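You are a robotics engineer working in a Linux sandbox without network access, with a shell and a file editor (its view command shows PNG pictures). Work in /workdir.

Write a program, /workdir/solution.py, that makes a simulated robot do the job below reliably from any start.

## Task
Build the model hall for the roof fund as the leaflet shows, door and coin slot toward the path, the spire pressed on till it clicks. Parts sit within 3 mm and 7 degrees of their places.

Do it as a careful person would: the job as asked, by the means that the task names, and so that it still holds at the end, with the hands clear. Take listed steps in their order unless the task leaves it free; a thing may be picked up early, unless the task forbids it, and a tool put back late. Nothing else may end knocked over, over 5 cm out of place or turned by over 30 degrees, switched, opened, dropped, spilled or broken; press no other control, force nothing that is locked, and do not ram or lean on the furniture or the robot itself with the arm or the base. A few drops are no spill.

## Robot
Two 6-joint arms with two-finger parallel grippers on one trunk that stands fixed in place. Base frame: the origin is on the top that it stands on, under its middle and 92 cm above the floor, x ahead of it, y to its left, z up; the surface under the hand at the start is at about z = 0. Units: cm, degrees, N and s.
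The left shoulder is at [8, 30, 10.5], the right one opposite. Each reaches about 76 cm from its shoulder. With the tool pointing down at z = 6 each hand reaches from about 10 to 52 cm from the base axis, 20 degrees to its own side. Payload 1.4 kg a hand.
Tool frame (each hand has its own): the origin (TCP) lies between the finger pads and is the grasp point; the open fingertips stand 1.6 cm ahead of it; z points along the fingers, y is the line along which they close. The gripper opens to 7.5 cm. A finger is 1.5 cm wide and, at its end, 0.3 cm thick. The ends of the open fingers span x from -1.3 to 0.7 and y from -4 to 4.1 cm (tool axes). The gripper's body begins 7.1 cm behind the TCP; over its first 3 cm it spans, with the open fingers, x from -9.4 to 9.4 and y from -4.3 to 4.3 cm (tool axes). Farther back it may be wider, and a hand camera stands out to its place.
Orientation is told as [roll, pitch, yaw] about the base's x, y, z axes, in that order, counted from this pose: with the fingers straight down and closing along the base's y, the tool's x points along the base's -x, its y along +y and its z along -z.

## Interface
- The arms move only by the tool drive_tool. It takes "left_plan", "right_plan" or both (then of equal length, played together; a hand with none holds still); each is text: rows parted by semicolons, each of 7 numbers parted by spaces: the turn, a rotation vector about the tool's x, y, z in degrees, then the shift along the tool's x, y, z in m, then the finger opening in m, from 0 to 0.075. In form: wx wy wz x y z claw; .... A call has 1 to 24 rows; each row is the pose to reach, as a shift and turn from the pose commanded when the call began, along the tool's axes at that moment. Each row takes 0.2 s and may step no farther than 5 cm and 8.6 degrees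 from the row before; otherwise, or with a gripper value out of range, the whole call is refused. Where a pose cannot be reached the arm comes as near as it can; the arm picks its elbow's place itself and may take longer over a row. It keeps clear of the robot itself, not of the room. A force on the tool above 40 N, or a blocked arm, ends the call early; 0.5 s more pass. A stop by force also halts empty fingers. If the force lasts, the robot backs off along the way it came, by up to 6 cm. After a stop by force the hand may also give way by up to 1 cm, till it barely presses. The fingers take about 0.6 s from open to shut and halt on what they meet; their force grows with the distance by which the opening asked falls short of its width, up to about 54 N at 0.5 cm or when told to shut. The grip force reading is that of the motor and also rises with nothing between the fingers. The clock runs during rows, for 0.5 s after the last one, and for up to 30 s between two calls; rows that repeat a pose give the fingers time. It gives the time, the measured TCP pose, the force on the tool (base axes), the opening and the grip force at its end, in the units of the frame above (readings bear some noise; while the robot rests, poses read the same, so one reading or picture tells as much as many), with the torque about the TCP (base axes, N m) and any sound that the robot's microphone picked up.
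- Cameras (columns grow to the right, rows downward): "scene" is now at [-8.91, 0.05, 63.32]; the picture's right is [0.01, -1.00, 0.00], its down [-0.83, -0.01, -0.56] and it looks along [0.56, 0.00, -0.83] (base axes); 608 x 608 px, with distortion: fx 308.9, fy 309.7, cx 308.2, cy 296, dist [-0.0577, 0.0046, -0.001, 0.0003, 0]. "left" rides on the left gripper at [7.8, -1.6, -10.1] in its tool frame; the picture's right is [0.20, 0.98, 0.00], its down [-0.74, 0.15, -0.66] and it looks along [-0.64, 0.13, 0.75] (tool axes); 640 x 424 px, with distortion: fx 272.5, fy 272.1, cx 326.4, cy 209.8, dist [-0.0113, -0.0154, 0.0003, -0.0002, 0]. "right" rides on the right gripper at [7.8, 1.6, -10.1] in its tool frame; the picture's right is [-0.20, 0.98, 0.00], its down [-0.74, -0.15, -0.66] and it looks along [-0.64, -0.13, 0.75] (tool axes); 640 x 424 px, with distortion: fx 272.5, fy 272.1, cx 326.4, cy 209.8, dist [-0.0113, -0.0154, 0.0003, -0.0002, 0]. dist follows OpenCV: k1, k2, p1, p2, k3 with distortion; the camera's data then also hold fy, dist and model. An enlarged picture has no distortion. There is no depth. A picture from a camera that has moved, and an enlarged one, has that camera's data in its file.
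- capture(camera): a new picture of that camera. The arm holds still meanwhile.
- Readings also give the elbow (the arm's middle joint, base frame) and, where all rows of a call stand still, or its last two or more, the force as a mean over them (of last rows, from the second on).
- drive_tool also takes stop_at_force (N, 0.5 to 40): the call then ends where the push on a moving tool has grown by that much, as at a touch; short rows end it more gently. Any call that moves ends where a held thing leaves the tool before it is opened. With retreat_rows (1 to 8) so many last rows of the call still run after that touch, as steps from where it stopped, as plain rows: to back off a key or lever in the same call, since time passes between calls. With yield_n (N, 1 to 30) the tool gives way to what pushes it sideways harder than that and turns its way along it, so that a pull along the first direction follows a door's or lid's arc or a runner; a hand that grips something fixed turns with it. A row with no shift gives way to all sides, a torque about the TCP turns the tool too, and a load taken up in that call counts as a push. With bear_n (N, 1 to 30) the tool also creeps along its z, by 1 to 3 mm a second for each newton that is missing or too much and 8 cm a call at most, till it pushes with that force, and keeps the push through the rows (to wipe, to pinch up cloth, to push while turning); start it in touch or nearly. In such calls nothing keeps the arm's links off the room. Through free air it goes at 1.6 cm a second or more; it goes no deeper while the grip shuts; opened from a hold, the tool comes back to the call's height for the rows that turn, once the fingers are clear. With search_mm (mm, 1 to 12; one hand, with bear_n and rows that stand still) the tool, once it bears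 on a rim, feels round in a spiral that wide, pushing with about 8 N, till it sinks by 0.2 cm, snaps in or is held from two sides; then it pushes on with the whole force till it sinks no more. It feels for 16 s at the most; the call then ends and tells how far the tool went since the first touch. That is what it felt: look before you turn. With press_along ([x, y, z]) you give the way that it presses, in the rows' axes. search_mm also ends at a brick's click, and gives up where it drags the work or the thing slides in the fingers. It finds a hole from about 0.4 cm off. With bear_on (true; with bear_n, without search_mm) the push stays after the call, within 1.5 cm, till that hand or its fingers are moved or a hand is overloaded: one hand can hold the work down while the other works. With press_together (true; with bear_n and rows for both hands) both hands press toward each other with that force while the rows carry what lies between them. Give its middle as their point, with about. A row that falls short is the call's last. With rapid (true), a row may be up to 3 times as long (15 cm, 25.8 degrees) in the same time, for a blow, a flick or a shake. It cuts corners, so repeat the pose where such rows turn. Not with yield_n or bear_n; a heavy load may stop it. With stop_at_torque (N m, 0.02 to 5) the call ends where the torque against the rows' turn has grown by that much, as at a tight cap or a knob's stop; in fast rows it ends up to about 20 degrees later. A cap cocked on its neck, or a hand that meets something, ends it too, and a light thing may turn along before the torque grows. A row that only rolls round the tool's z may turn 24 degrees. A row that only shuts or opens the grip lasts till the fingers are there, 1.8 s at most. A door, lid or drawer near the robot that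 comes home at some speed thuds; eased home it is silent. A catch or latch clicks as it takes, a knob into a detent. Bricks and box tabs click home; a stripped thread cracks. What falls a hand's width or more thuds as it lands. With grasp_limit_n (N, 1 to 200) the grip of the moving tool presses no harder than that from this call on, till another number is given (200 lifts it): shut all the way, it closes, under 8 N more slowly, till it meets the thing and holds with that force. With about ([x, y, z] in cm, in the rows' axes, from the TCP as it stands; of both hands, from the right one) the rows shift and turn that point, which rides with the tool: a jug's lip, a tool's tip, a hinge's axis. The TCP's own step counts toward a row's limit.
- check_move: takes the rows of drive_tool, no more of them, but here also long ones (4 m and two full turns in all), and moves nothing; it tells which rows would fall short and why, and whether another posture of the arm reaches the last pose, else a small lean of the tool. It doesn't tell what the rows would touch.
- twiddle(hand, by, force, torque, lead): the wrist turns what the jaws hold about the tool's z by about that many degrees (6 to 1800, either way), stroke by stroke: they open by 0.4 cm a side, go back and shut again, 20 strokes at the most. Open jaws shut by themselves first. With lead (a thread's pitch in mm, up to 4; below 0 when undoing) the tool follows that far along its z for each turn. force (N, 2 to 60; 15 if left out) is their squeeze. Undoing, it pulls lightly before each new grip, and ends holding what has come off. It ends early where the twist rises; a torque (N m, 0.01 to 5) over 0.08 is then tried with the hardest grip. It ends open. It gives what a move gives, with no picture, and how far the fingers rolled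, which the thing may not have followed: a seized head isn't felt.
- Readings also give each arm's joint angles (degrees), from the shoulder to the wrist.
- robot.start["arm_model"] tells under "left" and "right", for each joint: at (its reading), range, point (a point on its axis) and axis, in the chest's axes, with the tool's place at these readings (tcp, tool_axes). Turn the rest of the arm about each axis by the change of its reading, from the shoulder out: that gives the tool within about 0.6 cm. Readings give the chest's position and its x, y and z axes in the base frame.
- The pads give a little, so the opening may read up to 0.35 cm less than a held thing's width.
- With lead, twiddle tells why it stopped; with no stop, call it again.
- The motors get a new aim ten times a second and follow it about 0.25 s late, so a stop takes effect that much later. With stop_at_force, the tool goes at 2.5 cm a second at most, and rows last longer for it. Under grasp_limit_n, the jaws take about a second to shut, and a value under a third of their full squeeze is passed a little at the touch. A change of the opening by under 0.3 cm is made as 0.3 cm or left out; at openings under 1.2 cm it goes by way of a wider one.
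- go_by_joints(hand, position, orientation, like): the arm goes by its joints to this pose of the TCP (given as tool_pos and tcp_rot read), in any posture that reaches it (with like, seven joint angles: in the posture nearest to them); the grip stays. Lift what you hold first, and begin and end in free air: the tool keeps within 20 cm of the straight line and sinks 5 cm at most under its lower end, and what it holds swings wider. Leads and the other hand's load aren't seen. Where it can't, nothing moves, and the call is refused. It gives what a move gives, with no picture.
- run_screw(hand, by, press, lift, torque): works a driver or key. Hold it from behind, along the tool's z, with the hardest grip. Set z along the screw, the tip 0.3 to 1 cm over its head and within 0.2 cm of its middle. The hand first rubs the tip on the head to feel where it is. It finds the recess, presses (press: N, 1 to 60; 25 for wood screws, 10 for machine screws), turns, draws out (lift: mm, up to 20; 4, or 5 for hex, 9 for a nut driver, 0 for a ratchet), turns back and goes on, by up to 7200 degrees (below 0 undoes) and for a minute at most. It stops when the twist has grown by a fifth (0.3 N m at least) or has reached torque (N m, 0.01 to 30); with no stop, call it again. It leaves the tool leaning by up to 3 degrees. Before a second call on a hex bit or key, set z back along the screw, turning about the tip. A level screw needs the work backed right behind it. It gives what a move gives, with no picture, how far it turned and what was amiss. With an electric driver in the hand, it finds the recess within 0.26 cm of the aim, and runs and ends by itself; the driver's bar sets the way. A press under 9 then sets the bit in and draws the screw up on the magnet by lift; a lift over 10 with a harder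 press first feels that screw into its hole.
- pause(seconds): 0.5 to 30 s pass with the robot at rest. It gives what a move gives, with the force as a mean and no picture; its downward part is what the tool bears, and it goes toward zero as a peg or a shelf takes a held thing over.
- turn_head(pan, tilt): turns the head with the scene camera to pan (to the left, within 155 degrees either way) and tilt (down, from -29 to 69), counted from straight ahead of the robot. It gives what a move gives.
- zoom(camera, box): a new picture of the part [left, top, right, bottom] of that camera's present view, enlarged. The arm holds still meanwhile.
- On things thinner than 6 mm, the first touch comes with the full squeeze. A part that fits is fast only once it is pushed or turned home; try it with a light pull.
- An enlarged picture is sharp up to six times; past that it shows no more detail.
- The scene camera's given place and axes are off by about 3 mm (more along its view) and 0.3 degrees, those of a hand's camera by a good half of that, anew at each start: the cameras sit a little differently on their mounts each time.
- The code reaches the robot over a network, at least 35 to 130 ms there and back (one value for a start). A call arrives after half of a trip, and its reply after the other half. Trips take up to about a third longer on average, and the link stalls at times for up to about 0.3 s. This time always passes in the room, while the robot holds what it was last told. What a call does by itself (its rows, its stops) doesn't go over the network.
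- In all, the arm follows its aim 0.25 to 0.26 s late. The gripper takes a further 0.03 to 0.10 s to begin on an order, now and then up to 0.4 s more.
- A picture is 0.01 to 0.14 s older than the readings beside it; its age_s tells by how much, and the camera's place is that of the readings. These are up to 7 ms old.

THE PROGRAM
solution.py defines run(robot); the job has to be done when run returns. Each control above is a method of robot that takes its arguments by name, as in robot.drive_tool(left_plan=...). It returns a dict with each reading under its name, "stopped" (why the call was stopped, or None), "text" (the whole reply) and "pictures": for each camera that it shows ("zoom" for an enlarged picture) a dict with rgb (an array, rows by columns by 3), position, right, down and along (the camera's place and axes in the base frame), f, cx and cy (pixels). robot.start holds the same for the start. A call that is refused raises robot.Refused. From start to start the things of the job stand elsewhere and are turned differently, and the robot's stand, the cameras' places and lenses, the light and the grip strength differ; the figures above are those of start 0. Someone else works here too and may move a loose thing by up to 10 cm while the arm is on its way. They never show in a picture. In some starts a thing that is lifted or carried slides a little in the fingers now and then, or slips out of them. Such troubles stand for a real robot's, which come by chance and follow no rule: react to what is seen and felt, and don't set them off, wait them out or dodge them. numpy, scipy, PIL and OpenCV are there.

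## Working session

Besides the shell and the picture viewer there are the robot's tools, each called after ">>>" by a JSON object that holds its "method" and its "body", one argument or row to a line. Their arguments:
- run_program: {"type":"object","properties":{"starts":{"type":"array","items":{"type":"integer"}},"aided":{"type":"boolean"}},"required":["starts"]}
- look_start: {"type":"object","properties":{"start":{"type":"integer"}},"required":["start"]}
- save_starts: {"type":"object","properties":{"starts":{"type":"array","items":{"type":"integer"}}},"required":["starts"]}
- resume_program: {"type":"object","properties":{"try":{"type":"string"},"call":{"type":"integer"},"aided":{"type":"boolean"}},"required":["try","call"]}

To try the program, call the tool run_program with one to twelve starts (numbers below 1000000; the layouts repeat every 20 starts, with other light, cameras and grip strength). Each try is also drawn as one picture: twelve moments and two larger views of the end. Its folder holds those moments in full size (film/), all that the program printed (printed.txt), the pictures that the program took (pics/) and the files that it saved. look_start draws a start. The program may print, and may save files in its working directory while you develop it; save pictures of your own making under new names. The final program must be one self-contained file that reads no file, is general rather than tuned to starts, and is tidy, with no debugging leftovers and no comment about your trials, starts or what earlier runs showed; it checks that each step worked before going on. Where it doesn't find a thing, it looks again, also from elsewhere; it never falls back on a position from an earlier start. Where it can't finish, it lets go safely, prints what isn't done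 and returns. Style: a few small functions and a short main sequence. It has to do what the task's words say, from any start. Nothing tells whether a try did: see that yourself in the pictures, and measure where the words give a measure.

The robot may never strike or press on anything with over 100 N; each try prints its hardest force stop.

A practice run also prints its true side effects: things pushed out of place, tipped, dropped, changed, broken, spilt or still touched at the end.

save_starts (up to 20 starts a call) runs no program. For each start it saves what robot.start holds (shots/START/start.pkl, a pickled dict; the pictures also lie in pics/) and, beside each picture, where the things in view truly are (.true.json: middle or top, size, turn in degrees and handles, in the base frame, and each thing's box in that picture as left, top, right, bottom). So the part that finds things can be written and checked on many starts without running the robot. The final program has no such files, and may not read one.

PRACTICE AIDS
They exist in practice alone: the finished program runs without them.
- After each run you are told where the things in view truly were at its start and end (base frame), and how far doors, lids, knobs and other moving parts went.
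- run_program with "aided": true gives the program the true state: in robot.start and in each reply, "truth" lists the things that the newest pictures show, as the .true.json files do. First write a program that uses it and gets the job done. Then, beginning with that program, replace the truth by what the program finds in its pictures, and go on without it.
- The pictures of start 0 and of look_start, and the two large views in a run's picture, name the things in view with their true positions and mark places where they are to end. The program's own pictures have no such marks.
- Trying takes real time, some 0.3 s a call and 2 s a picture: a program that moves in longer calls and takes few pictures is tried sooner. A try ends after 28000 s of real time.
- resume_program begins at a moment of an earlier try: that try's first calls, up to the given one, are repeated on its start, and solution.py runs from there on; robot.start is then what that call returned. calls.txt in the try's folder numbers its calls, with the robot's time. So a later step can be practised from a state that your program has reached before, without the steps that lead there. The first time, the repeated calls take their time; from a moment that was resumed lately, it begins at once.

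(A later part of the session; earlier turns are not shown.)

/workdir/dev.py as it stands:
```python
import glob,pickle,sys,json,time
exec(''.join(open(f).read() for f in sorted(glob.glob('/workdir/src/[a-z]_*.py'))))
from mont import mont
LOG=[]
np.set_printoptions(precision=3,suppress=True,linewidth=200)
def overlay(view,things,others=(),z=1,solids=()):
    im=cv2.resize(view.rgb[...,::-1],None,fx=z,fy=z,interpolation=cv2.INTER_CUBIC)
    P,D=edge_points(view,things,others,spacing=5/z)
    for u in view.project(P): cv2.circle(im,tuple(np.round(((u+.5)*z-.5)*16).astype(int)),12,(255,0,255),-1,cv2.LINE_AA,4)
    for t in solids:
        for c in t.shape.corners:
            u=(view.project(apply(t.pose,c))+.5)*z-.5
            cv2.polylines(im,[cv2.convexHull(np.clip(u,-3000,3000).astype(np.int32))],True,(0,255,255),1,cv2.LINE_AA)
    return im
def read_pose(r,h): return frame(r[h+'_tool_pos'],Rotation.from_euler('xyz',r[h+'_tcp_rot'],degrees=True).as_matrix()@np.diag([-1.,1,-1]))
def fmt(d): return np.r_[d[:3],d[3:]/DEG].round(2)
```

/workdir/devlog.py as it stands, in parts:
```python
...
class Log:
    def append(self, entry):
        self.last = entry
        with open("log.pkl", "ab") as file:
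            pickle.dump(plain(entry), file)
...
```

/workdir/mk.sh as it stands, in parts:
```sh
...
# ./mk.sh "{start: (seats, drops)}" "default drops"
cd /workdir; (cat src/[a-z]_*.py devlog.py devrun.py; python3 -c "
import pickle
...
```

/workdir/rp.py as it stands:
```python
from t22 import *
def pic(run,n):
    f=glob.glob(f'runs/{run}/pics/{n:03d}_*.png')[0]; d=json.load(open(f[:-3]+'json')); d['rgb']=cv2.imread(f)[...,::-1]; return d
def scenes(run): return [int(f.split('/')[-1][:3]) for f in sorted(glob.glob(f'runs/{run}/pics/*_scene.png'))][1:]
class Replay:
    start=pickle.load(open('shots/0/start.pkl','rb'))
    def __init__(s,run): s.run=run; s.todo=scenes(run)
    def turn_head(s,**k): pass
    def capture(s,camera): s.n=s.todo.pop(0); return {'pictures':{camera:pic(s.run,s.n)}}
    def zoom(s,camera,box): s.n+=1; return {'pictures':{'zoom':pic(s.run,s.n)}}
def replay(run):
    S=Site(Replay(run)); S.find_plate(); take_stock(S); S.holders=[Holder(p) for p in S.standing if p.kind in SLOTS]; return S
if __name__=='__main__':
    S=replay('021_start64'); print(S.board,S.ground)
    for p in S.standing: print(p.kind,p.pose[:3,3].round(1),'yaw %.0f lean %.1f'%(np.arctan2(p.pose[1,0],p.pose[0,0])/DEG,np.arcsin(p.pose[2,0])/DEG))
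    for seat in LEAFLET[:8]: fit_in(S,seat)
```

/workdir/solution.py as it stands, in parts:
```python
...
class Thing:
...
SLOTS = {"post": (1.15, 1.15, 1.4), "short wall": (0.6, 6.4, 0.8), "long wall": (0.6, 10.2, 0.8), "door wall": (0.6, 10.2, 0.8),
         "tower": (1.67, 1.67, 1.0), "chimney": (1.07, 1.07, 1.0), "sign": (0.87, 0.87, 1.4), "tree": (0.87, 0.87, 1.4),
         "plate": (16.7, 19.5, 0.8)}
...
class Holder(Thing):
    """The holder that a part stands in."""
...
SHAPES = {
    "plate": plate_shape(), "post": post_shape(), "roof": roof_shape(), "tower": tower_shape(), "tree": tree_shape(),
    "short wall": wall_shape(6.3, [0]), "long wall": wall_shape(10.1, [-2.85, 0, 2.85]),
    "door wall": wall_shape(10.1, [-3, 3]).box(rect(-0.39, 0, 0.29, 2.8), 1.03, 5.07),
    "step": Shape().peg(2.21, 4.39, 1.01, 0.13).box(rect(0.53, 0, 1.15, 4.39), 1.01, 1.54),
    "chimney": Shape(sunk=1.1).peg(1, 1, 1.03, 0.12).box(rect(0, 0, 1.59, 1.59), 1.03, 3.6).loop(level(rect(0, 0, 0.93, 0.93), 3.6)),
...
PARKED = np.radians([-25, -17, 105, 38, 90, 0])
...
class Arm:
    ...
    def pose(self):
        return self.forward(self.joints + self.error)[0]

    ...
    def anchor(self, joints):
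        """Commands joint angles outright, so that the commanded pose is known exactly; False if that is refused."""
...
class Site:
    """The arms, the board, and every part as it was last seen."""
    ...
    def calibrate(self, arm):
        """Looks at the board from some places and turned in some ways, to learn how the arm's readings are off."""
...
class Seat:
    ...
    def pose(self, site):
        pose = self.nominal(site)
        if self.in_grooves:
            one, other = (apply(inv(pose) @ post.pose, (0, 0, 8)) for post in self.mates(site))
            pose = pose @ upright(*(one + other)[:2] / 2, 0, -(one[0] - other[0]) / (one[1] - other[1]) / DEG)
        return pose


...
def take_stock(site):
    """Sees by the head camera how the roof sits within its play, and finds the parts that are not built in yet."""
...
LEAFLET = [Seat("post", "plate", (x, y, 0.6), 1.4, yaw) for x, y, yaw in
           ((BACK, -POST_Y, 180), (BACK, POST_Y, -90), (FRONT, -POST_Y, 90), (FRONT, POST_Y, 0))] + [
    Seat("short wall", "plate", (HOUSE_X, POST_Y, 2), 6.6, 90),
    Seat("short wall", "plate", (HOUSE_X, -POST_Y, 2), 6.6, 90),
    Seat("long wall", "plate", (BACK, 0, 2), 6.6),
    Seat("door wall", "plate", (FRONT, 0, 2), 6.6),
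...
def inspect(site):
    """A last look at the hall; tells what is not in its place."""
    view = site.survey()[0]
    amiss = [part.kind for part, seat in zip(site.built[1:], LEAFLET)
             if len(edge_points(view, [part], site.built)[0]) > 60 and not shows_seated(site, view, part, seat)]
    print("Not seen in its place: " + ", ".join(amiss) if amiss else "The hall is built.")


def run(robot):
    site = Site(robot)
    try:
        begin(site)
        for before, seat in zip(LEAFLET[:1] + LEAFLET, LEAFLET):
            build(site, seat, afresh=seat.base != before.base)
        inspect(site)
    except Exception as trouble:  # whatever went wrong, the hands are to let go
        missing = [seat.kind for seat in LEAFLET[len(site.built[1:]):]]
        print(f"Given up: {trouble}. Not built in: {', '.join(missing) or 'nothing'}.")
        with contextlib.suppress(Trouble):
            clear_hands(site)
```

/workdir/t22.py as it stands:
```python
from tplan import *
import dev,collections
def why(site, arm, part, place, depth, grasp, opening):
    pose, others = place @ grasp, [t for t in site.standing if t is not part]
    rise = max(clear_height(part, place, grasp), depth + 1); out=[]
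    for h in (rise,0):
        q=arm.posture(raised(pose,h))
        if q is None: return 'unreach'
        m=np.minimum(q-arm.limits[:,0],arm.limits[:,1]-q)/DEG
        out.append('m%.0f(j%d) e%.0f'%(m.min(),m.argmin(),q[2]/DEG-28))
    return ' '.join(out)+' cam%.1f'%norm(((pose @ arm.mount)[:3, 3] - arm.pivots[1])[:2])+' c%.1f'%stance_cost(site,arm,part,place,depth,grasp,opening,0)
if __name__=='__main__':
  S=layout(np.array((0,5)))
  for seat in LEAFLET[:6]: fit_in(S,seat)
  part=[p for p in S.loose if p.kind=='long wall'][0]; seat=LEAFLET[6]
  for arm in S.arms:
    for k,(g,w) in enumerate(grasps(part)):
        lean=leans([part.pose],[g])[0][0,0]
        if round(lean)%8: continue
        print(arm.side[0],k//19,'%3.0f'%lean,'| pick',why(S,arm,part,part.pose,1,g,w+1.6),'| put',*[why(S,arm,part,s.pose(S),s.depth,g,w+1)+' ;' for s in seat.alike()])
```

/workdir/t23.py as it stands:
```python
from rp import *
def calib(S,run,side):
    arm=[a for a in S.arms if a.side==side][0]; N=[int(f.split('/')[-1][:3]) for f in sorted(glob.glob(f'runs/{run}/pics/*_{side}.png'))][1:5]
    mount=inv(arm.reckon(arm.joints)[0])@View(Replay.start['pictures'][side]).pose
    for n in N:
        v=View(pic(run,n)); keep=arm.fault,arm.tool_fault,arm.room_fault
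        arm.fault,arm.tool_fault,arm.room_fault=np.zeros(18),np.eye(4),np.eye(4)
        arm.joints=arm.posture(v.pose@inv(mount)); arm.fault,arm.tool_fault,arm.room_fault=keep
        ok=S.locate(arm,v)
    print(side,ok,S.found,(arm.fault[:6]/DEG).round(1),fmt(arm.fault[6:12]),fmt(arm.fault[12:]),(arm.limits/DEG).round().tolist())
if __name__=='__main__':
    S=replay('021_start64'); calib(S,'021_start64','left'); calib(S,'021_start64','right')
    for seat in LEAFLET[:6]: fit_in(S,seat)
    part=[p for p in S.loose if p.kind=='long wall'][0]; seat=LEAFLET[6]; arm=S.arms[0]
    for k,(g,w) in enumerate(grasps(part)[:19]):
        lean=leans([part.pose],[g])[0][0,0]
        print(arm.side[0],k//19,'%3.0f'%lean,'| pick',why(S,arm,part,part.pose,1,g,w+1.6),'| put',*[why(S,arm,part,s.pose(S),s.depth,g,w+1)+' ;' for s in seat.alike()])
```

```bash
cd /workdir; cat src/e_arm.py; tail -12 runs/021_start63/calls.txt | cut -c1-200; cat o1.txt
```

```text
# ---------------------------------------------------------------- the arms

DOWN = np.diag([-1.0, 1.0, -1.0])
JOINTS = [0, 1, 3, 4, 5, 6]
PLAY = np.array([0.5, 1.3, 1.1, 1.1, 0.7, 0.7]) * DEG  # how far friction lets each joint trail its command
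SAG = np.array([0, 0.15, 0.2, 0, 0, 0]) * DEG
SHOULDER = np.eye(6)[1]  # the joint that alone lowers the hand almost straight down
WRIST = np.array([0, 0, 0, 1, 1, 1.0])
STIFFNESS = np.array([120, 120, 120, 40, 40, 40.0])  # N m a radian, at the most
PARKED = np.radians([-25, -17, 105, 38, 90, 0])
# how far the joints' readings, the hand camera's mount and the head camera's idea of the room may be off
FAULTS = np.r_[np.array([1.5, 1.5, 1.5, 2.5, 2.5, 4]) * DEG, np.repeat([0.25, 0.6 * DEG, 0.5, 0.3 * DEG], 3)]
SLACK = np.diag(np.repeat([0.11, 0.35 * DEG], 3) ** 2)  # the part of the tool's pose that no calibration tells


def tool_turn(yaw, lean):
    """The tool's axes, turned by yaw and with the fingers leaning away from the camera."""
    return rot((0, 0, yaw * DEG)) @ rot((0, -lean * DEG, 0)) @ DOWN


def camera_mount(view, tool, width):
    """The hand camera's pose on the tool, bettered by how the fingers show in its picture."""
    view.pose, fingers = inv(tool) @ view.pose, Thing("fingers", Shape(), np.eye(4))
    for side in (-1, 1):
        outline = [(x, side * (width / 2 + y), z) for x, y, z in FINGER_OUTLINE]
        fingers.shape.edges += list(zip(outline, outline[1:]))
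    motion, found = register(view, [fingers], [], view.pose[:3, 3], np.diag(np.repeat([0.2, 0.17 * DEG], 3) ** 2))
    LOG.append(("mount", found, offset(view.pose, inv(motion) @ view.pose))) #dev
    return inv(motion) @ view.pose if found > 0.6 else view.pose


class Arm:
    """One arm: its joints as commanded and as read, its calibration, and the error that the last look showed beyond that."""

    def __init__(self, robot, side):
        self.robot, self.side = robot, side
        model, chest = robot.start["arm_model"][side], np.array(robot.start["chest position"])
        self.home, self.limits = np.radians(model["at"])[JOINTS], np.radians(model["range"])[JOINTS]
        self.pivots, self.axes = np.array(model["point"])[JOINTS] + chest, unit(np.array(model["axis"])[JOINTS])
        self.home_pose = frame(model["tcp"] + chest, Rotation.from_matrix(np.transpose(model["tool_axes"])).as_matrix())
        self.fault, self.covariance, self.sightings = np.zeros(18), np.diag(FAULTS ** 2), []
        self.tool_fault, self.room_fault = np.eye(4), np.eye(4)
        self.error, self.opening = np.zeros(6), 7.5
        self.part, self.hold, self.first_hold, self.other = None, None, None, None
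        self.sag, self.clicked = SAG.copy(), False
        self.note(robot.start)
        self.command = self.joints.copy()
        self.mount = camera_mount(View(robot.start["pictures"][side]), self.reckon(self.joints)[0], self.width)

    def reckon(self, joints):
        """The tool's pose as the robot reckons it, and its Jacobian."""
        turn, shift, axes, pivots = np.eye(3), np.zeros(3), np.zeros((6, 3)), np.zeros((6, 3))
        for k, vector in enumerate(self.axes * (joints - self.home)[:, None]):
            axes[k], pivots[k] = turn @ self.axes[k], turn @ self.pivots[k] + shift
            turn = turn @ rot(vector)
            shift = pivots[k] - turn @ self.pivots[k]
        pose = frame(shift, turn) @ self.home_pose
        return pose, np.hstack([np.cross(axes, pose[:3, 3] - pivots), axes]).T

    def forward(self, joints):
        """The tool's pose by the calibration, and its Jacobian."""
        pose, jacobian = self.reckon(joints + self.fault[:6])
        return self.room_fault @ pose @ self.tool_fault, jacobian

    def solve(self, goal, joints):
        """The joint angles for a tool pose, or None."""
        for _ in range(16):
            pose, jacobian = self.forward(joints)
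            miss = offset(pose, goal)
            if np.abs(miss).max() < 1e-4:
                return joints
            step = np.linalg.lstsq(jacobian, miss, rcond=1e-6)[0]
            joints = joints + step * min(1, 0.5 / np.abs(step).max())
        return None

    def note(self, reply):
        """Takes in the readings; the finer pose reading sharpens those of the joints."""
        value = lambda name: reply[f"{self.side}_{name}"]
        joints = np.radians(value("joint angles"))[JOINTS]
        read = frame(value("tool_pos"), Rotation.from_euler("xyz", value("tcp_rot"), degrees=True).as_matrix() @ DOWN)
        pose, jacobian = self.reckon(joints)
        weights = np.repeat([1 / 0.008, 1 / (0.04 * DEG), 1 / (0.04 * DEG)], [3, 3, 6])
        rows, miss = np.r_[jacobian, np.eye(6)], np.r_[offset(pose, read), np.zeros(6)]
        self.joints = joints + np.linalg.lstsq(rows * weights[:, None], miss * weights, rcond=None)[0]
        self.width, self.force, self.reply = value("width"), np.array(value("contact_force")), reply
        self.clicked |= bool(re.search(r"heard:.*(snap|click)", reply["text"]))

    @property
    def pose(self):
        return self.forward(self.joints + self.error)[0]

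    @property
    def load(self):
        """The pose of the held part."""
        return self.pose @ self.hold

    def sensitivity(self, joints):
        """The tool's pose, and how it changes with each number of the calibration."""
        pose, jacobian = self.forward(joints)
        room = np.eye(6)
        room[:3, 3:] = np.cross(np.eye(3), pose[:3, 3]).T
        return pose, np.hstack([jacobian, np.kron(np.eye(2), pose[:3, :3]), room])

    def doubt(self):
        """The covariance of the tool's pose before a look."""
        rows = self.sensitivity(self.joints)[1]
        return rows @ self.covariance @ rows.T + SLACK

    def learn(self, pose, sharpness):
        """Calibrates the arm anew with one more sighting of the tool's true pose."""
        self.sightings = [one for one in self.sightings if norm(one[0] - self.joints) > 0.2]
        self.sightings.append((self.joints, pose, sharpness @ inv(np.eye(6) + SLACK @ sharpness)))
        for _ in range(4):
            matrix, pull = np.diag(FAULTS ** -2), -self.fault / FAULTS ** 2
            for joints, seen, weight in self.sightings:
                expected, rows = self.sensitivity(joints)
                miss = offset(expected, seen)
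                weighted = rows.T @ weight / (1 + (len(self.sightings) > 5) * miss @ weight @ miss / 40)
                matrix, pull = matrix + weighted @ rows, pull + weighted @ miss
            self.covariance = inv(matrix)
            self.fault = self.fault + self.covariance @ pull
            self.tool_fault, self.room_fault = (twist(step, np.zeros(3)) for step in self.fault[6:].reshape(2, 6))
            if np.abs(self.covariance @ pull / FAULTS).max() < 0.3:
                break
        self.believe(pose)

    def believe(self, pose):
        joints = self.solve(pose, self.joints)
        self.error = np.zeros(6) if joints is None else joints - self.joints

    def margin(self, joints):
        return min((joints - self.limits[:, 0]).min(), (self.limits[:, 1] - joints).min()) / DEG

    def posture(self, goal):
        """The joint angles, elbow up, that bring the tool to the goal, or None."""
        x, y, _ = goal[:3, 3] - self.pivots[0]
        seed = np.radians([0, 20, 70, 60, 90, 0])
        seed[0] = np.arctan2(y, x) * self.axes[0, 2]
        pose, jacobian = self.reckon(seed)
        turn = Rotation.from_matrix(goal[:3, :3] @ pose[:3, :3].T).as_rotvec()
        seed[5] = turn @ jacobian[3:, 5]
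        joints = self.solve(goal, seed)
        return None if joints is None else (joints + np.pi) % (2 * np.pi) - np.pi

    def reach(self, goal):
        """The readings at which the tool truly is at the goal, near its present pose."""
        joints = self.solve(goal, self.joints + self.error)
        if joints is None or self.margin(joints - self.error) < -1:
            raise Trouble("a pose is out of reach")
        return joints - self.error

    def over(self, goal, height):
        """The pose from which the shoulder alone lowers the hand by that height to the goal."""
        joints = self.reach(goal) + self.error
        return self.forward(joints + SHOULDER * height / self.forward(joints)[1][2, 1])[0]

    def above(self, goal, height):
        """The pose so high over the goal: straight up as far as the arm reaches, and the rest of the way by the shoulder."""
        for share in (1, 0.6, 0.3, 0):
            joints = self.posture(raised(goal, height * share))
            if joints is not None and self.margin(joints) > 2 * (share > 0):
                return self.forward(joints + SHOULDER * height * (1 - share) / self.forward(joints)[1][2, 1])[0]
        raise Trouble("a pose is out of reach")

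    def trim(self, goal):
        """The readings that bring the held part's foot nearest to the goal by the shoulder and the wrist alone."""
        joints, free = self.joints.copy(), np.flatnonzero(SHOULDER + WRIST)
        weights = 1 / np.array([0.01, 0.01, 0.01, DEG, DEG, 0.2 * DEG])
        foot = frame(self.part.foot.mean(0))
        for _ in range(3):
            pose, rows = self.forward(joints + self.error)
            held = pose @ self.hold @ foot
            rows[:3] += np.cross(rows[3:].T, held[:3, 3] - pose[:3, 3]).T
            joints[free] += np.linalg.lstsq(rows[:, free] * weights[:, None], offset(held, goal @ foot) * weights, rcond=None)[0]
        return joints

    def drive(self, path, opening=None):
        """Commands a list of joint angles, with rows put in where a step is long."""
        self.opening = self.opening if opening is None else min(opening, 7.5)
        rows, last = [], self.command
        for joints in np.clip(path, *self.limits.T):
            steps = np.array([self.reckon(one)[1] @ (joints - last) for one in np.linspace(last, joints, 5)])
            count = int(max(norm(steps[:, :3], axis=1).max() / 3.6, norm(steps[:, 3:], axis=1).max() / (7.6 * DEG),
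                            np.abs(joints - last).max() / (7 * DEG))) + 1
            rows += list(np.linspace(last, joints, count + 1)[1:])
            last = joints
        for first in range(0, len(rows), 24):
            self.send(rows[first:first + 24])

    def plan(self, rows):
        """The rows of joint angles as the robot takes them: counted from the pose last commanded."""
        back = inv(self.reckon(self.command)[0])
        steps = [offset(np.eye(4), back @ self.reckon(joints)[0]) for joints in rows]
        return {f"{self.side}_plan": ";".join(" ".join(f"{v:.6f}" for v in np.r_[step[3:] / DEG, step[:3] / 100, self.opening / 100])
                                              for step in steps)}

    def keeps_clear(self, goal, height):
        """Asks the robot whether the arm can come down to the goal, and shake there, without meeting the robot itself."""
        above, below = self.posture(self.above(goal, height)), self.posture(goal)
        shakes = 1.8 * PLAY * np.array([(a, b, -c, b, a, c) for a, b, c in itertools.product((-1, 1), repeat=3)])
        rows = np.r_[np.linspace(self.command, above, 13)[1:], above + shakes[::2], below + shakes]
        try:
            return "fall short" not in self.robot.check_move(**self.plan(np.clip(rows, *self.limits.T)))["text"]
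        except self.robot.Refused:
            return False

    def send(self, rows):
        """Makes one call of the rows. Where the arm falls short, it goes back a few rows."""
        try:
            self.note(self.robot.drive_tool(**self.plan(rows)))
        except self.robot.Refused as refusal:
            raise Trouble(f"a move was refused ({refusal})") from refusal
        LOG.append(("drive", self.side, np.array(rows), self.joints, self.width, self.force, self.reply["stopped"], self.reply["text"])) #dev
        passed, self.command = [self.command] * 4 + list(rows), rows[-1]
        short = re.search(r"out of reach.*?row (\d+)", self.reply["text"])
        if self.reply["stopped"]:
            self.other.note(self.reply)
            self.command, self.other.command = self.joints.copy(), self.other.joints.copy()
            raise Trouble(self.reply["stopped"])
        if short:
            self.command = self.joints - SAG
            self.anchor(passed[int(short[1]) - 1])
            raise Trouble("the arm fell short of its way")

    def anchor(self, joints):
        """Commands joint angles outright, so that the commanded pose is known exactly; False if that is refused."""
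        pose = self.reckon(joints)[0]
        angles = Rotation.from_matrix(pose[:3, :3] @ DOWN).as_euler("xyz", degrees=True)
        try:
            self.note(self.robot.go_by_joints(hand=self.side, position=pose[:3, 3].tolist(), orientation=angles.tolist(),
                                              like=np.insert(joints / DEG, 2, 0).tolist()))
        except self.robot.Refused:
            LOG.append(("trouble", "anchor refused")) #dev
            return False
        self.command = joints
        return True

    def glide(self, goal, pace=0.4):
        """Goes straight to a tool pose, pace cm a row, leading each joint by its play."""
        start, step = self.pose, offset(self.pose, goal)
        count = int(max(norm(step[:3]) / pace, norm(step[3:]) / (1.5 * DEG))) + 2
        path = np.array([self.reach(twist(step * share, start[:3, 3]) @ start) for share in np.linspace(0, 1, count)])
        lead = 0.85 * PLAY * np.clip(np.gradient(path, axis=0) * count / (0.15 * DEG), -1, 1)
        self.drive(list(path + lead - SAG) + [path[-1] + lead[-1] - SAG, path[-1] - SAG])

    def settle(self, joints, which=1.0):
        """Brings the chosen joints to these angles by a dying shake that gets them past their friction."""
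        middle = np.where(which, joints - self.sag, self.joints - SAG)
        shake = which * PLAY * (1, 1, -1, 1, 1, 1)
        swings = np.array([1.7, -1.4, 1.25, -1.12, 1.02, -0.93, 0.85, -0.77])
        self.drive([middle - swing * shake for swing in np.repeat(np.r_[swings, 0], 2)])
        self.sag += 0.5 * which * np.clip(self.joints - joints, -0.5 * DEG, 0.5 * DEG)

    def dip(self, drop):
        """Lowers or lifts the hand by the shoulder alone; the other joints stay stuck."""
        start, turn = self.joints[1], -drop / self.forward(self.joints)[1][2, 1]
        rest, way = self.joints - np.where(WRIST, self.sag, SAG), np.sign(turn)
        turns = np.linspace(0, turn, int(abs(turn) / (0.25 * DEG)) + 2) + way * 0.9 * PLAY[1]
        self.drive([rest] + [rest + SHOULDER * one for one in np.r_[turns, turns[-1]]])
        for _ in range(3 * (drop < 0)):
            short = self.joints[1] - start - turn
            if short > 0.3 * DEG:
                self.drive([self.command - SHOULDER * min(short, DEG)] * 2)

    def push(self, force):
        """Presses straight down with about this force, with a tremor that lets the joints give way to a guiding edge."""
        wrench = np.r_[self.force + (0, 0, -force), self.reply[f"{self.side}_torque"]] * (0.01, 0.01, 0.01, 1, 1, 1)
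        aim = self.command + self.reckon(self.joints)[1].T @ wrench / STIFFNESS
        tremor = 0.65 * PLAY * (-1) ** ((np.arange(9)[:, None] + np.arange(6)) // 2)
        self.drive(np.r_[np.linspace(self.command, aim, 4)[1:], aim + tremor, [aim] * 3])

    def relax(self):
        self.drive(np.linspace(self.command, self.joints - self.sag, 4)[1:])

    def grip(self, opening):
        self.drive([self.command] * 4, opening)

    def still_holds(self):
        """Whether the part is yet between the fingers; if not, it is given up."""
        if self.part:
            self.grip(0)
            if self.width < 0.15:
                self.part.held, self.part.strayed, self.part = False, True, None
        return self.part is not None

    def rise(self, height):
        """Goes straight up as far as the arm reaches, and the rest of the way by the shoulder."""
        for share in (1, 0.6, 0.3, 0):
            goal = raised(self.pose, height * share)
            joints = self.solve(goal, self.joints + self.error)
            if joints is not None and self.margin(joints - self.error) > -1:
                self.glide(goal, pace=0.3)
                break
        if share < 1:
            self.dip(-height * (1 - share))
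830 1548.5 s drive_tool
831 1552.5 s drive_tool
832 1552.6 s capture
833 1552.8 s zoom
834 1554.5 s drive_tool
835 1559.9 s drive_tool
836 1561.6 s drive_tool
837 1562.5 s go_by_joints
838 1562.6 s capture
839 1562.7 s zoom
840 1562.9 s zoom
841 1563.0 s zoom
61 post n0 post n0 post n27 0.71 0.04 post n25 short n0 short n0 long  n0 roof n391 0.89 0.10
63 post n0 post n0 post n27 0.71 0.05 post n26 0.81 0.05 short n0 short n0 long  n0 roof n391 0.90 0.04
69 post n0 post n0 post n17 post n23 short n0 short n0 long  n0 roof n403 0.92 0.08
71 post n0 post n0 post n17 post n23 short n0 short n0 long  n0 roof n385 0.89 0.13
52 post n0 post n0 post n26 0.84 0.05 post n27 0.67 0.04 short n0 short n0 long  n0 roof n394 0.90 0.06
53 post n0 post n0 post n26 0.84 0.05 post n27 0.67 0.04 short n0 short n0 long  n0 roof n395 0.90 0.08
```

```bash
cd /workdir && export OMP_NUM_THREADS=1 OPENBLAS_NUM_THREADS=1 && cat devlog.py | head -40 && cat > mkres.py <<'P'
from rp import *
S=replay('021_start63'); st=Replay.start
data=dict(plate=S.plate.pose.tolist(),board=S.board.tolist(),ground=float(S.ground),loose=[(p.kind,p.pose.tolist()) for p in S.loose],model=json.loads(json.dumps(st['arm_model'],default=lambda a:a.tolist())))
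src=''.join(open(f).read() for f in sorted(glob.glob('src/[a-z]_*.py')))+open('devlog.py').read()
src+='''
DATA=%r
def run(robot):
    class Proxy:
        def __getattr__(s,n): return getattr(robot,n)
    p=Proxy(); p.start=dict(robot.start); p.start.setdefault('arm_model',DATA['model'])
    p.start['pictures']={s:robot.capture(camera=s)['pictures'][s] for s in('left','right')}
    S=Site(p)
    for a in S.arms: a.anchor(PARKED); a.opening=a.width
    S.plate=Thing('plate',SHAPES['plate'],np.array(DATA['plate'])); S.built=[S.plate]; S.board=np.array(DATA['board']); S.ground=DATA['ground']
    S.holders=[Holder(Thing(k,SHAPES[k],np.array(q))) for k,q in [('plate',DATA['plate'])]+DATA['loose'] if k in SLOTS]
    for seat in LEAFLET:
        t=Thing(seat.kind,SHAPES[seat.kind],seat.pose(S)); t.seat=seat; S.built.append(t)
    try:
        take_stock(S)
        for a in S.arms: S.calibrate(a)
        inspect(S)
    except Exception:
        print(traceback.format_exc()[-900:])
'''%data
open('solution.py','w').write(src)
P
python3 mkres.py && python3 -c "import ast;ast.parse(open('solution.py').read())"; cat o1.txt | tail -5
```

```text
import pickle, time, traceback
def plain(v):
    if isinstance(v, View):
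        d = {k: x for k, x in v.__dict__.items() if k not in ("image", "rgb")}
        return {"view": dict(d, jpg=cv2.imencode(".jpg", v.rgb, [cv2.IMWRITE_JPEG_QUALITY, 97, cv2.IMWRITE_JPEG_SAMPLING_FACTOR, cv2.IMWRITE_JPEG_SAMPLING_FACTOR_444])[1])}
    if isinstance(v, Thing):
        return {"thing": (v.kind, v.pose, v.held, 2 * np.abs(v.shape.corners[0][:, 1]).min() + 0.3, v.strayed)}
    return [plain(x) for x in v] if isinstance(v, (list, tuple)) else v
class Log:
    def append(self, entry):
        self.last = entry
        with open("log.pkl", "ab") as file:
            pickle.dump(plain(entry), file)
LOG = Log()
52 post n0 post n0 post n26 0.84 0.05 post n27 0.67 0.04 short n0 short n0 long  n0 roof n394 0.90 0.06
53 post n0 post n0 post n26 0.84 0.05 post n27 0.67 0.04 short n0 short n0 long  n0 roof n395 0.90 0.08
54 post n0 post n0 post n26 0.84 0.05 post n27 0.69 0.03 short n0 short n0 long  n0 roof n390 0.92 0.10
55 post n0 post n0 post n18 post n27 0.69 0.02 short n0 short n0 long  n0 roof n391 0.89 0.06
56 post n0 post n0 post n26 0.84 0.04 post n27 0.65 0.02 short n0 short n0 long  n0 roof n388 0.90 0.10
```

```bash
cd /workdir && export OMP_NUM_THREADS=1 OPENBLAS_NUM_THREADS=1 && (timeout 900 python3 t23.py > o2.txt 2>&1; timeout 1500 python3 tplan.py "[(0,-10,1),(0,5,2),(-5,5,4),(-5,10,3),(0,0)]" >> o2.txt 2>&1 ) > /dev/null 2>&1 &
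sleep 1; echo started
```

```text
started
```

>>> {"method": "resume_program", "body": {
  "try": "021_start63",
  "call": 837
}}

```text
start 63: the program ran to its end; ended at 1758 s after 114 calls; force stops 0; side effects: none; picture: runs/022_start63/film.png
truly, at the start (base frame, cm): corner post middle [23.8, -19.8, 6.0], turned -90.0 degrees; corner post middle [23.8, -25.3, 6.0], turned -90.0 degrees; corner post middle [29.3, -19.8, 6.0], turned -90.0 degrees; corner post middle [29.3, -25.3, 6.0], turned -90.0 degrees; door wall middle [23.8, 15.2, 5.3], turned -90.0 degrees; long window wall middle [29.8, 15.2, 5.3], turned -90.0 degrees; short window wall middle [35.8, 11.2, 5.3], turned -90.0 degrees; short window wall middle [35.8, 20.7, 5.3], turned -90.0 degrees; model roof middle [44.3, -25.3, 5.2], turned -90.0 degrees; bell tower middle [45.8, 21.2, 4.4], turned -90.0 degrees; chimney middle [45.8, 9.2, 3.8], turned -90.0 degrees; door step middle [45.8, 1.2, 2.8], turned -90.0 degrees; lawn sign middle [23.8, -31.8, 4.7], turned -90.0 degrees; model tree middle [30.3, -31.8, 5.6], turned -90.0 degrees; spire middle [45.8, 15.2, 4.0], turned -90.0 degrees; measuring cup middle [33.9, 38.0, 3.0], turned 110.0 degrees
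truly, at the end (base frame, cm): corner post middle [28.2, -10.3, 6.6], turned 0.0 degrees; corner post middle [28.2, 0.7, 6.6], turned -90.0 degrees; door wall middle [28.0, -4.9, 7.3], turned -90.0 degrees; model roof middle [31.8, -4.8, 13.0], turned -90.0 degrees; bell tower middle [31.9, -4.8, 17.6], turned 180.0 degrees; chimney middle [34.5, -10.0, 15.8], turned -180.0 degrees; door step middle [26.3, -4.9, 4.3], turned -90.0 degrees; lawn sign middle [23.7, -11.4, 5.2], turned -90.0 degrees; model tree middle [23.7, 1.8, 6.1], turned -30.0 degrees; spire middle [31.9, -4.8, 21.0], turned -120.0 degrees; measuring cup middle [33.9, 38.0, 3.0], turned 110.0 degrees; dinner bun middle [49.0, -44.5, 2.2]; dinner bun middle [49.1, -54.1, 2.4]; soup bowl middle [49.5, 36.0, 2.7], turned 90.0 degrees; pie plate middle [36.0, 62.0, 1.2], turned 90.0 degrees; baking sheet middle [55.0, -49.0, 1.0], turned 180.0 degrees
truly, parts that move: kitchen scale tare button slides from 0 (shut) to 2 (open) mm: -0 at the start, -0 to -0 on the way, -0 at the end
The chimney is out of its seat.
The hall is built.
```

```bash
cd /workdir && ./final.sh; cut -c1-170 o2.txt | grep -v "^l 0" | head -110
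```

```text
undefined set()
unused set()
unused attrs set()
1937 lines; longest 143
left True 0.9600931655818061 [ 1.1 -1.5 -2.1 -4.6 -0.3  4.8] [ 0.24 -0.26 -0.02  0.1  -0.26  0.  ] [-2.08  0.5  -0.26  0.01 -0.28  0.36] [[-148.0, 173.0], [-88.0, 118.0],
right True 0.9024114818897417 [-0.2  0.  -0.9  0.4 -0.2 -1. ] [-0.32 -0.1  -0.11 -0.   -0.16  0.02] [-0.32  0.33  0.17 -0.08 -0.12 -0.06] [[-148.0, 173.0], [-88.0, 118.0]
   post       13.3 r w1.8 lean 20->20 yaw 0->90 to d1.4 [35.  5.  7.] 22s [0]
   post       3.5 l w1.8 lean 24->24 yaw -90->0 to d1.4 [35.  5.  7.] 2s [0]
   post       2.9 l w1.8 lean 24->24 yaw 0->-90 to d1.4 [35. 16.  7.] 2s [0]
   post       2.6 r w1.8 lean 16->16 yaw 0->90 to d1.4 [28.  5.  7.] 1s [0]
   post       2.8 l w1.8 lean 24->24 yaw -90->-90 to d1.4 [28. 16.  7.] 1s [0]
   short wall 3.7 l w0.5 lean 16->16 yaw 90->0 to d6.6 [32. 16.  8.] 1s [0]
   short wall 5.2 l w0.5 lean 24->24 yaw -90->0 to d6.6 [32.  5.  8.] 0s [0]
(0, -10, 1)
   post       2.6 r w1.8 lean 8->8 yaw -90->90 to d1.4 [ 35. -10.   7.] 3s [0]
   post       2.6 r w1.8 lean 16->16 yaw 90->-0 to d1.4 [35.  1.  7.] 2s [0]
   post       2.1 r w1.8 lean 12->12 yaw -0->90 to d1.4 [ 28. -10.   7.] 1s [0]
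   post       2.3 r w1.8 lean 12->12 yaw 90->90 to d1.4 [28.  1.  7.] 1s [0]
   short wall 5.1 l w0.5 lean 24->24 yaw -90->-0 to d6.6 [32.  1.  7.] 1s [0]
   short wall 6.4 r w0.5 lean 40->40 yaw 90->0 to d6.6 [ 32. -10.   7.] 0s [0]
   long wall  3.9 r w0.5 lean 20->20 yaw 90->90 to d6.6 [35. -5.  7.] 0s [0]
   door wall  3.0 r w0.8 lean 20->20 yaw 90->90 to d6.6 [28. -5.  7.] 0s [0]
   step       16.4 r w2.2 lean 12->12 yaw 90->90 to d0.0 [23. -5.  5.] 3s [0]
   step       5.3 r w4.4 lean 44->44 yaw -0->-0 to d0.5 [26. -5.  4.] 1s [0]
   roof       1.9 r w3.4 lean 20->20 yaw -0->-0 to d0.8 [32. -5. 13.] 1s [0]
   chimney    3.4 r w1.6 lean 32->32 yaw 90->-0 to d1.0 [ 34. -10.  16.] 1s [0]
   tower      3.4 l w2.6 lean 32->32 yaw -0->-90 to d1.0 [32. -5. 18.] 1s [0]
   spire      3.9 l w3.2 lean 32->32 yaw -30->-60 to d1.0 [32. -5. 21.] 4s [0]
   sign       6.5 r w0.8 lean 20->20 yaw 90->90 to d1.5 [ 24. -11.   5.] 1s [0]
   tree       3.2 r w3.0 lean 36->36 yaw -30->-0 to d1.5 [24.  2.  6.] 6s [0]
(0, 5, 2)
   post       13.1 r w1.8 lean 20->20 yaw -0->90 to d1.4 [35.  5.  7.] 9s [0]
   post       3.4 l w1.8 lean 20->20 yaw -90->-0 to d1.4 [35.  5.  7.] 3s [0]
   post       2.7 l w1.8 lean 20->20 yaw -0->-90 to d1.4 [35. 16.  7.] 2s [0]
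   post       2.6 l w1.8 lean 20->20 yaw -90->-0 to d1.4 [28.  5.  7.] 1s [0]
   post       2.7 l w1.8 lean 20->20 yaw -90->-90 to d1.4 [28. 16.  7.] 1s [0]
   short wall 3.5 l w0.5 lean 16->16 yaw 90->0 to d6.6 [32. 16.  7.] 1s [0]
   short wall 4.1 l w0.5 lean 16->16 yaw -90->-0 to d6.6 [32.  5.  7.] 1s [0]
   long wall  4.0 l w0.5 lean 24->24 yaw 90->-90 to d6.6 [35. 10.  7.] 1s [0]
   door wall  3.4 l w0.8 lean 16->16 yaw -90->-90 to d6.6 [28. 10.  7.] 0s [0]
   step       15.8 l w2.2 lean 8->8 yaw -90->-90 to d0.0 [23. 10.  5.] 3s [0]
   step       5.2 l w4.4 lean 40->40 yaw -0->-0 to d0.5 [26. 10.  4.] 1s [0]
   roof       3.0 l w3.4 lean 36->36 yaw -90->-90 to d0.8 [32. 10. 13.] 1s [0]
   chimney    2.9 l w1.6 lean 24->24 yaw -0->-0 to d1.0 [34.  5. 16.] 1s [0]
   tower      3.1 l w2.6 lean 28->28 yaw -0->-0 to d1.0 [32. 10. 18.] 1s [0]
   spire      3.6 l w3.2 lean 28->28 yaw -0->-30 to d1.0 [32. 10. 21.] 3s [0]
   sign       5.2 r w4.0 lean 28->28 yaw -0->-0 to d1.5 [24.  4.  5.] 1s [0]
   tree       3.4 l w3.0 lean 36->36 yaw -60->-0 to d1.5 [24. 17.  6.] 6s [0]
(-5, 5, 4)
   post       2.8 l w1.8 lean 8->8 yaw 180->-0 to d1.4 [30.  5.  7.] 3s [0]
   post       2.5 l w1.8 lean 12->12 yaw -0->-90 to d1.4 [30. 16.  7.] 2s [0]
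   post       2.4 r w1.8 lean 16->16 yaw -0->90 to d1.4 [23.  5.  7.] 2s [0]
   post       2.4 l w1.8 lean 16->16 yaw -90->-90 to d1.4 [23. 16.  7.] 1s [0]
   short wall 3.1 l w0.5 lean 16->16 yaw -90->-0 to d6.6 [27. 16.  7.] 1s [0]
   short wall 3.3 l w0.5 lean 16->16 yaw 90->-0 to d6.6 [27.  5.  7.] 1s [0]
   long wall  2.9 l w0.5 lean 16->16 yaw -90->-90 to d6.6 [30. 10.  7.] 0s [0]
   door wall  2.3 l w0.8 lean 12->12 yaw -90->-90 to d6.6 [23. 10.  7.] 0s [0]
   step       15.4 l w2.2 lean 8->8 yaw -90->-90 to d0.0 [18. 10.  5.] 3s [0]
   step       5.1 l w4.4 lean 44->44 yaw -0->-0 to d0.5 [21. 10.  4.] 1s [0]
   roof       2.4 l w3.4 lean 28->28 yaw -90->-90 to d0.8 [27. 10. 13.] 1s [0]
   chimney    2.5 l w1.6 lean 20->20 yaw -0->-90 to d1.0 [29.  5. 16.] 1s [0]
   tower      2.6 l w2.6 lean 24->24 yaw 90->-0 to d1.0 [27. 10. 18.] 1s [0]
   spire      3.2 l w3.2 lean 24->24 yaw -0->-60 to d1.0 [27. 10. 21.] 4s [0]
   sign       4.6 r w4.0 lean -8->-8 yaw 180->180 to d1.5 [19.  4.  5.] 1s [0]
   tree       3.3 l w3.0 lean 36->36 yaw -90->-0 to d1.5 [19. 17.  6.] 5s [0]
(-5, 10, 3)
   post       2.7 l w1.8 lean 8->8 yaw 180->-0 to d1.4 [30. 10.  7.] 3s [0]
   post       2.4 l w1.8 lean 12->12 yaw -0->-90 to d1.4 [30. 21.  7.] 2s [0]
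   post       2.4 l w1.8 lean 16->16 yaw -90->-0 to d1.4 [23. 10.  7.] 2s [0]
   post       2.3 l w1.8 lean 16->16 yaw -90->-90 to d1.4 [23. 21.  7.] 1s [0]
   short wall 3.2 l w0.5 lean 16->16 yaw 90->0 to d6.6 [27. 21.  7.] 1s [0]
   short wall 3.4 l w0.5 lean 16->16 yaw -90->-0 to d6.6 [27. 10.  7.] 0s [0]
   long wall  3.0 l w0.5 lean 16->16 yaw 90->-90 to d6.6 [30. 15.  7.] 0s [0]
   door wall  3.2 l w0.8 lean 8->8 yaw -90->-90 to d6.6 [23. 15.  7.] 0s [0]
   step       15.2 l w2.2 lean 8->8 yaw -90->-90 to d0.0 [18. 15.  5.] 3s [0]
   step       5.0 l w4.4 lean 44->44 yaw -0->-0 to d0.5 [21. 15.  4.] 1s [0]
   roof       2.0 l w3.4 lean 20->20 yaw -90->-90 to d0.8 [27. 15. 13.] 1s [0]
   chimney    2.5 l w1.6 lean 20->20 yaw -0->-90 to d1.0 [29. 10. 16.] 1s [0]
   tower      2.8 l w2.6 lean 28->28 yaw 90->-0 to d1.0 [27. 15. 18.] 1s [0]
   spire      3.4 l w3.2 lean 28->28 yaw -0->-30 to d1.0 [27. 15. 21.] 3s [0]
   sign       4.5 r w4.0 lean -8->-8 yaw 180->180 to d1.5 [19.  9.  5.] 1s [0]
   tree       3.2 l w3.0 lean 36->36 yaw -90->-0 to d1.5 [19. 22.  6.] 6s [0]
(0, 0)
   post       11.1 l w1.8 lean 4->4 yaw 180->-0 to d1.4 [35. -0.  7.] 6s [0]
   post       3.0 l w1.8 lean 24->24 yaw -0->-90 to d1.4 [35. 11.  7.] 2s [0]
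   post       2.3 r w1.8 lean 16->16 yaw -0->90 to d1.4 [28. -0.  7.] 1s [0]
   post       2.6 r w1.8 lean 20->20 yaw 90->90 to d1.4 [28. 11.  7.] 1s [0]
   short wall 3.4 l w0.5 lean 16->16 yaw -90->-0 to d6.6 [32. 11.  7.] 1s [0]
   short wall 4.3 l w0.5 lean 16->16 yaw 90->-0 to d6.6 [32. -0.  7.] 0s [0]
   long wall  3.3 l w0.5 lean 20->20 yaw -90->-90 to d6.6 [35.  5.  7.] 0s [0]
   door wall  2.5 l w0.8 lean 12->12 yaw -90->-90 to d6.6 [28.  5.  7.] 0s [0]
   step       15.9 l w2.2 lean 8->8 yaw -90->-90 to d0.0 [23.  5.  5.] 3s [0]
   step       5.3 l w4.4 lean 44->44 yaw -0->-0 to d0.5 [26.  5.  4.] 1s [0]
   roof       2.5 r w3.4 lean 32->32 yaw -0->-0 to d0.8 [32.  5. 13.] 1s [0]
   chimney    3.0 l w1.6 lean 24->24 yaw -0->-90 to d1.0 [34.  0. 16.] 1s [0]
   tower      3.1 l w2.6 lean 28->28 yaw -0->-0 to d1.0 [32.  5. 18.] 1s [0]
   spire      3.5 l w3.2 lean 28->28 yaw -0->-60 to d1.0 [32.  5. 21.] 3s [0]
   sign       5.1 r w4.0 lean 28->28 yaw -0->-0 to d1.5 [24. -1.  5.] 1s [0]
   tree       3.5 r w3.0 lean 36->36 yaw -30->-0 to d1.5 [24. 12.  6.] 5s [0]
```

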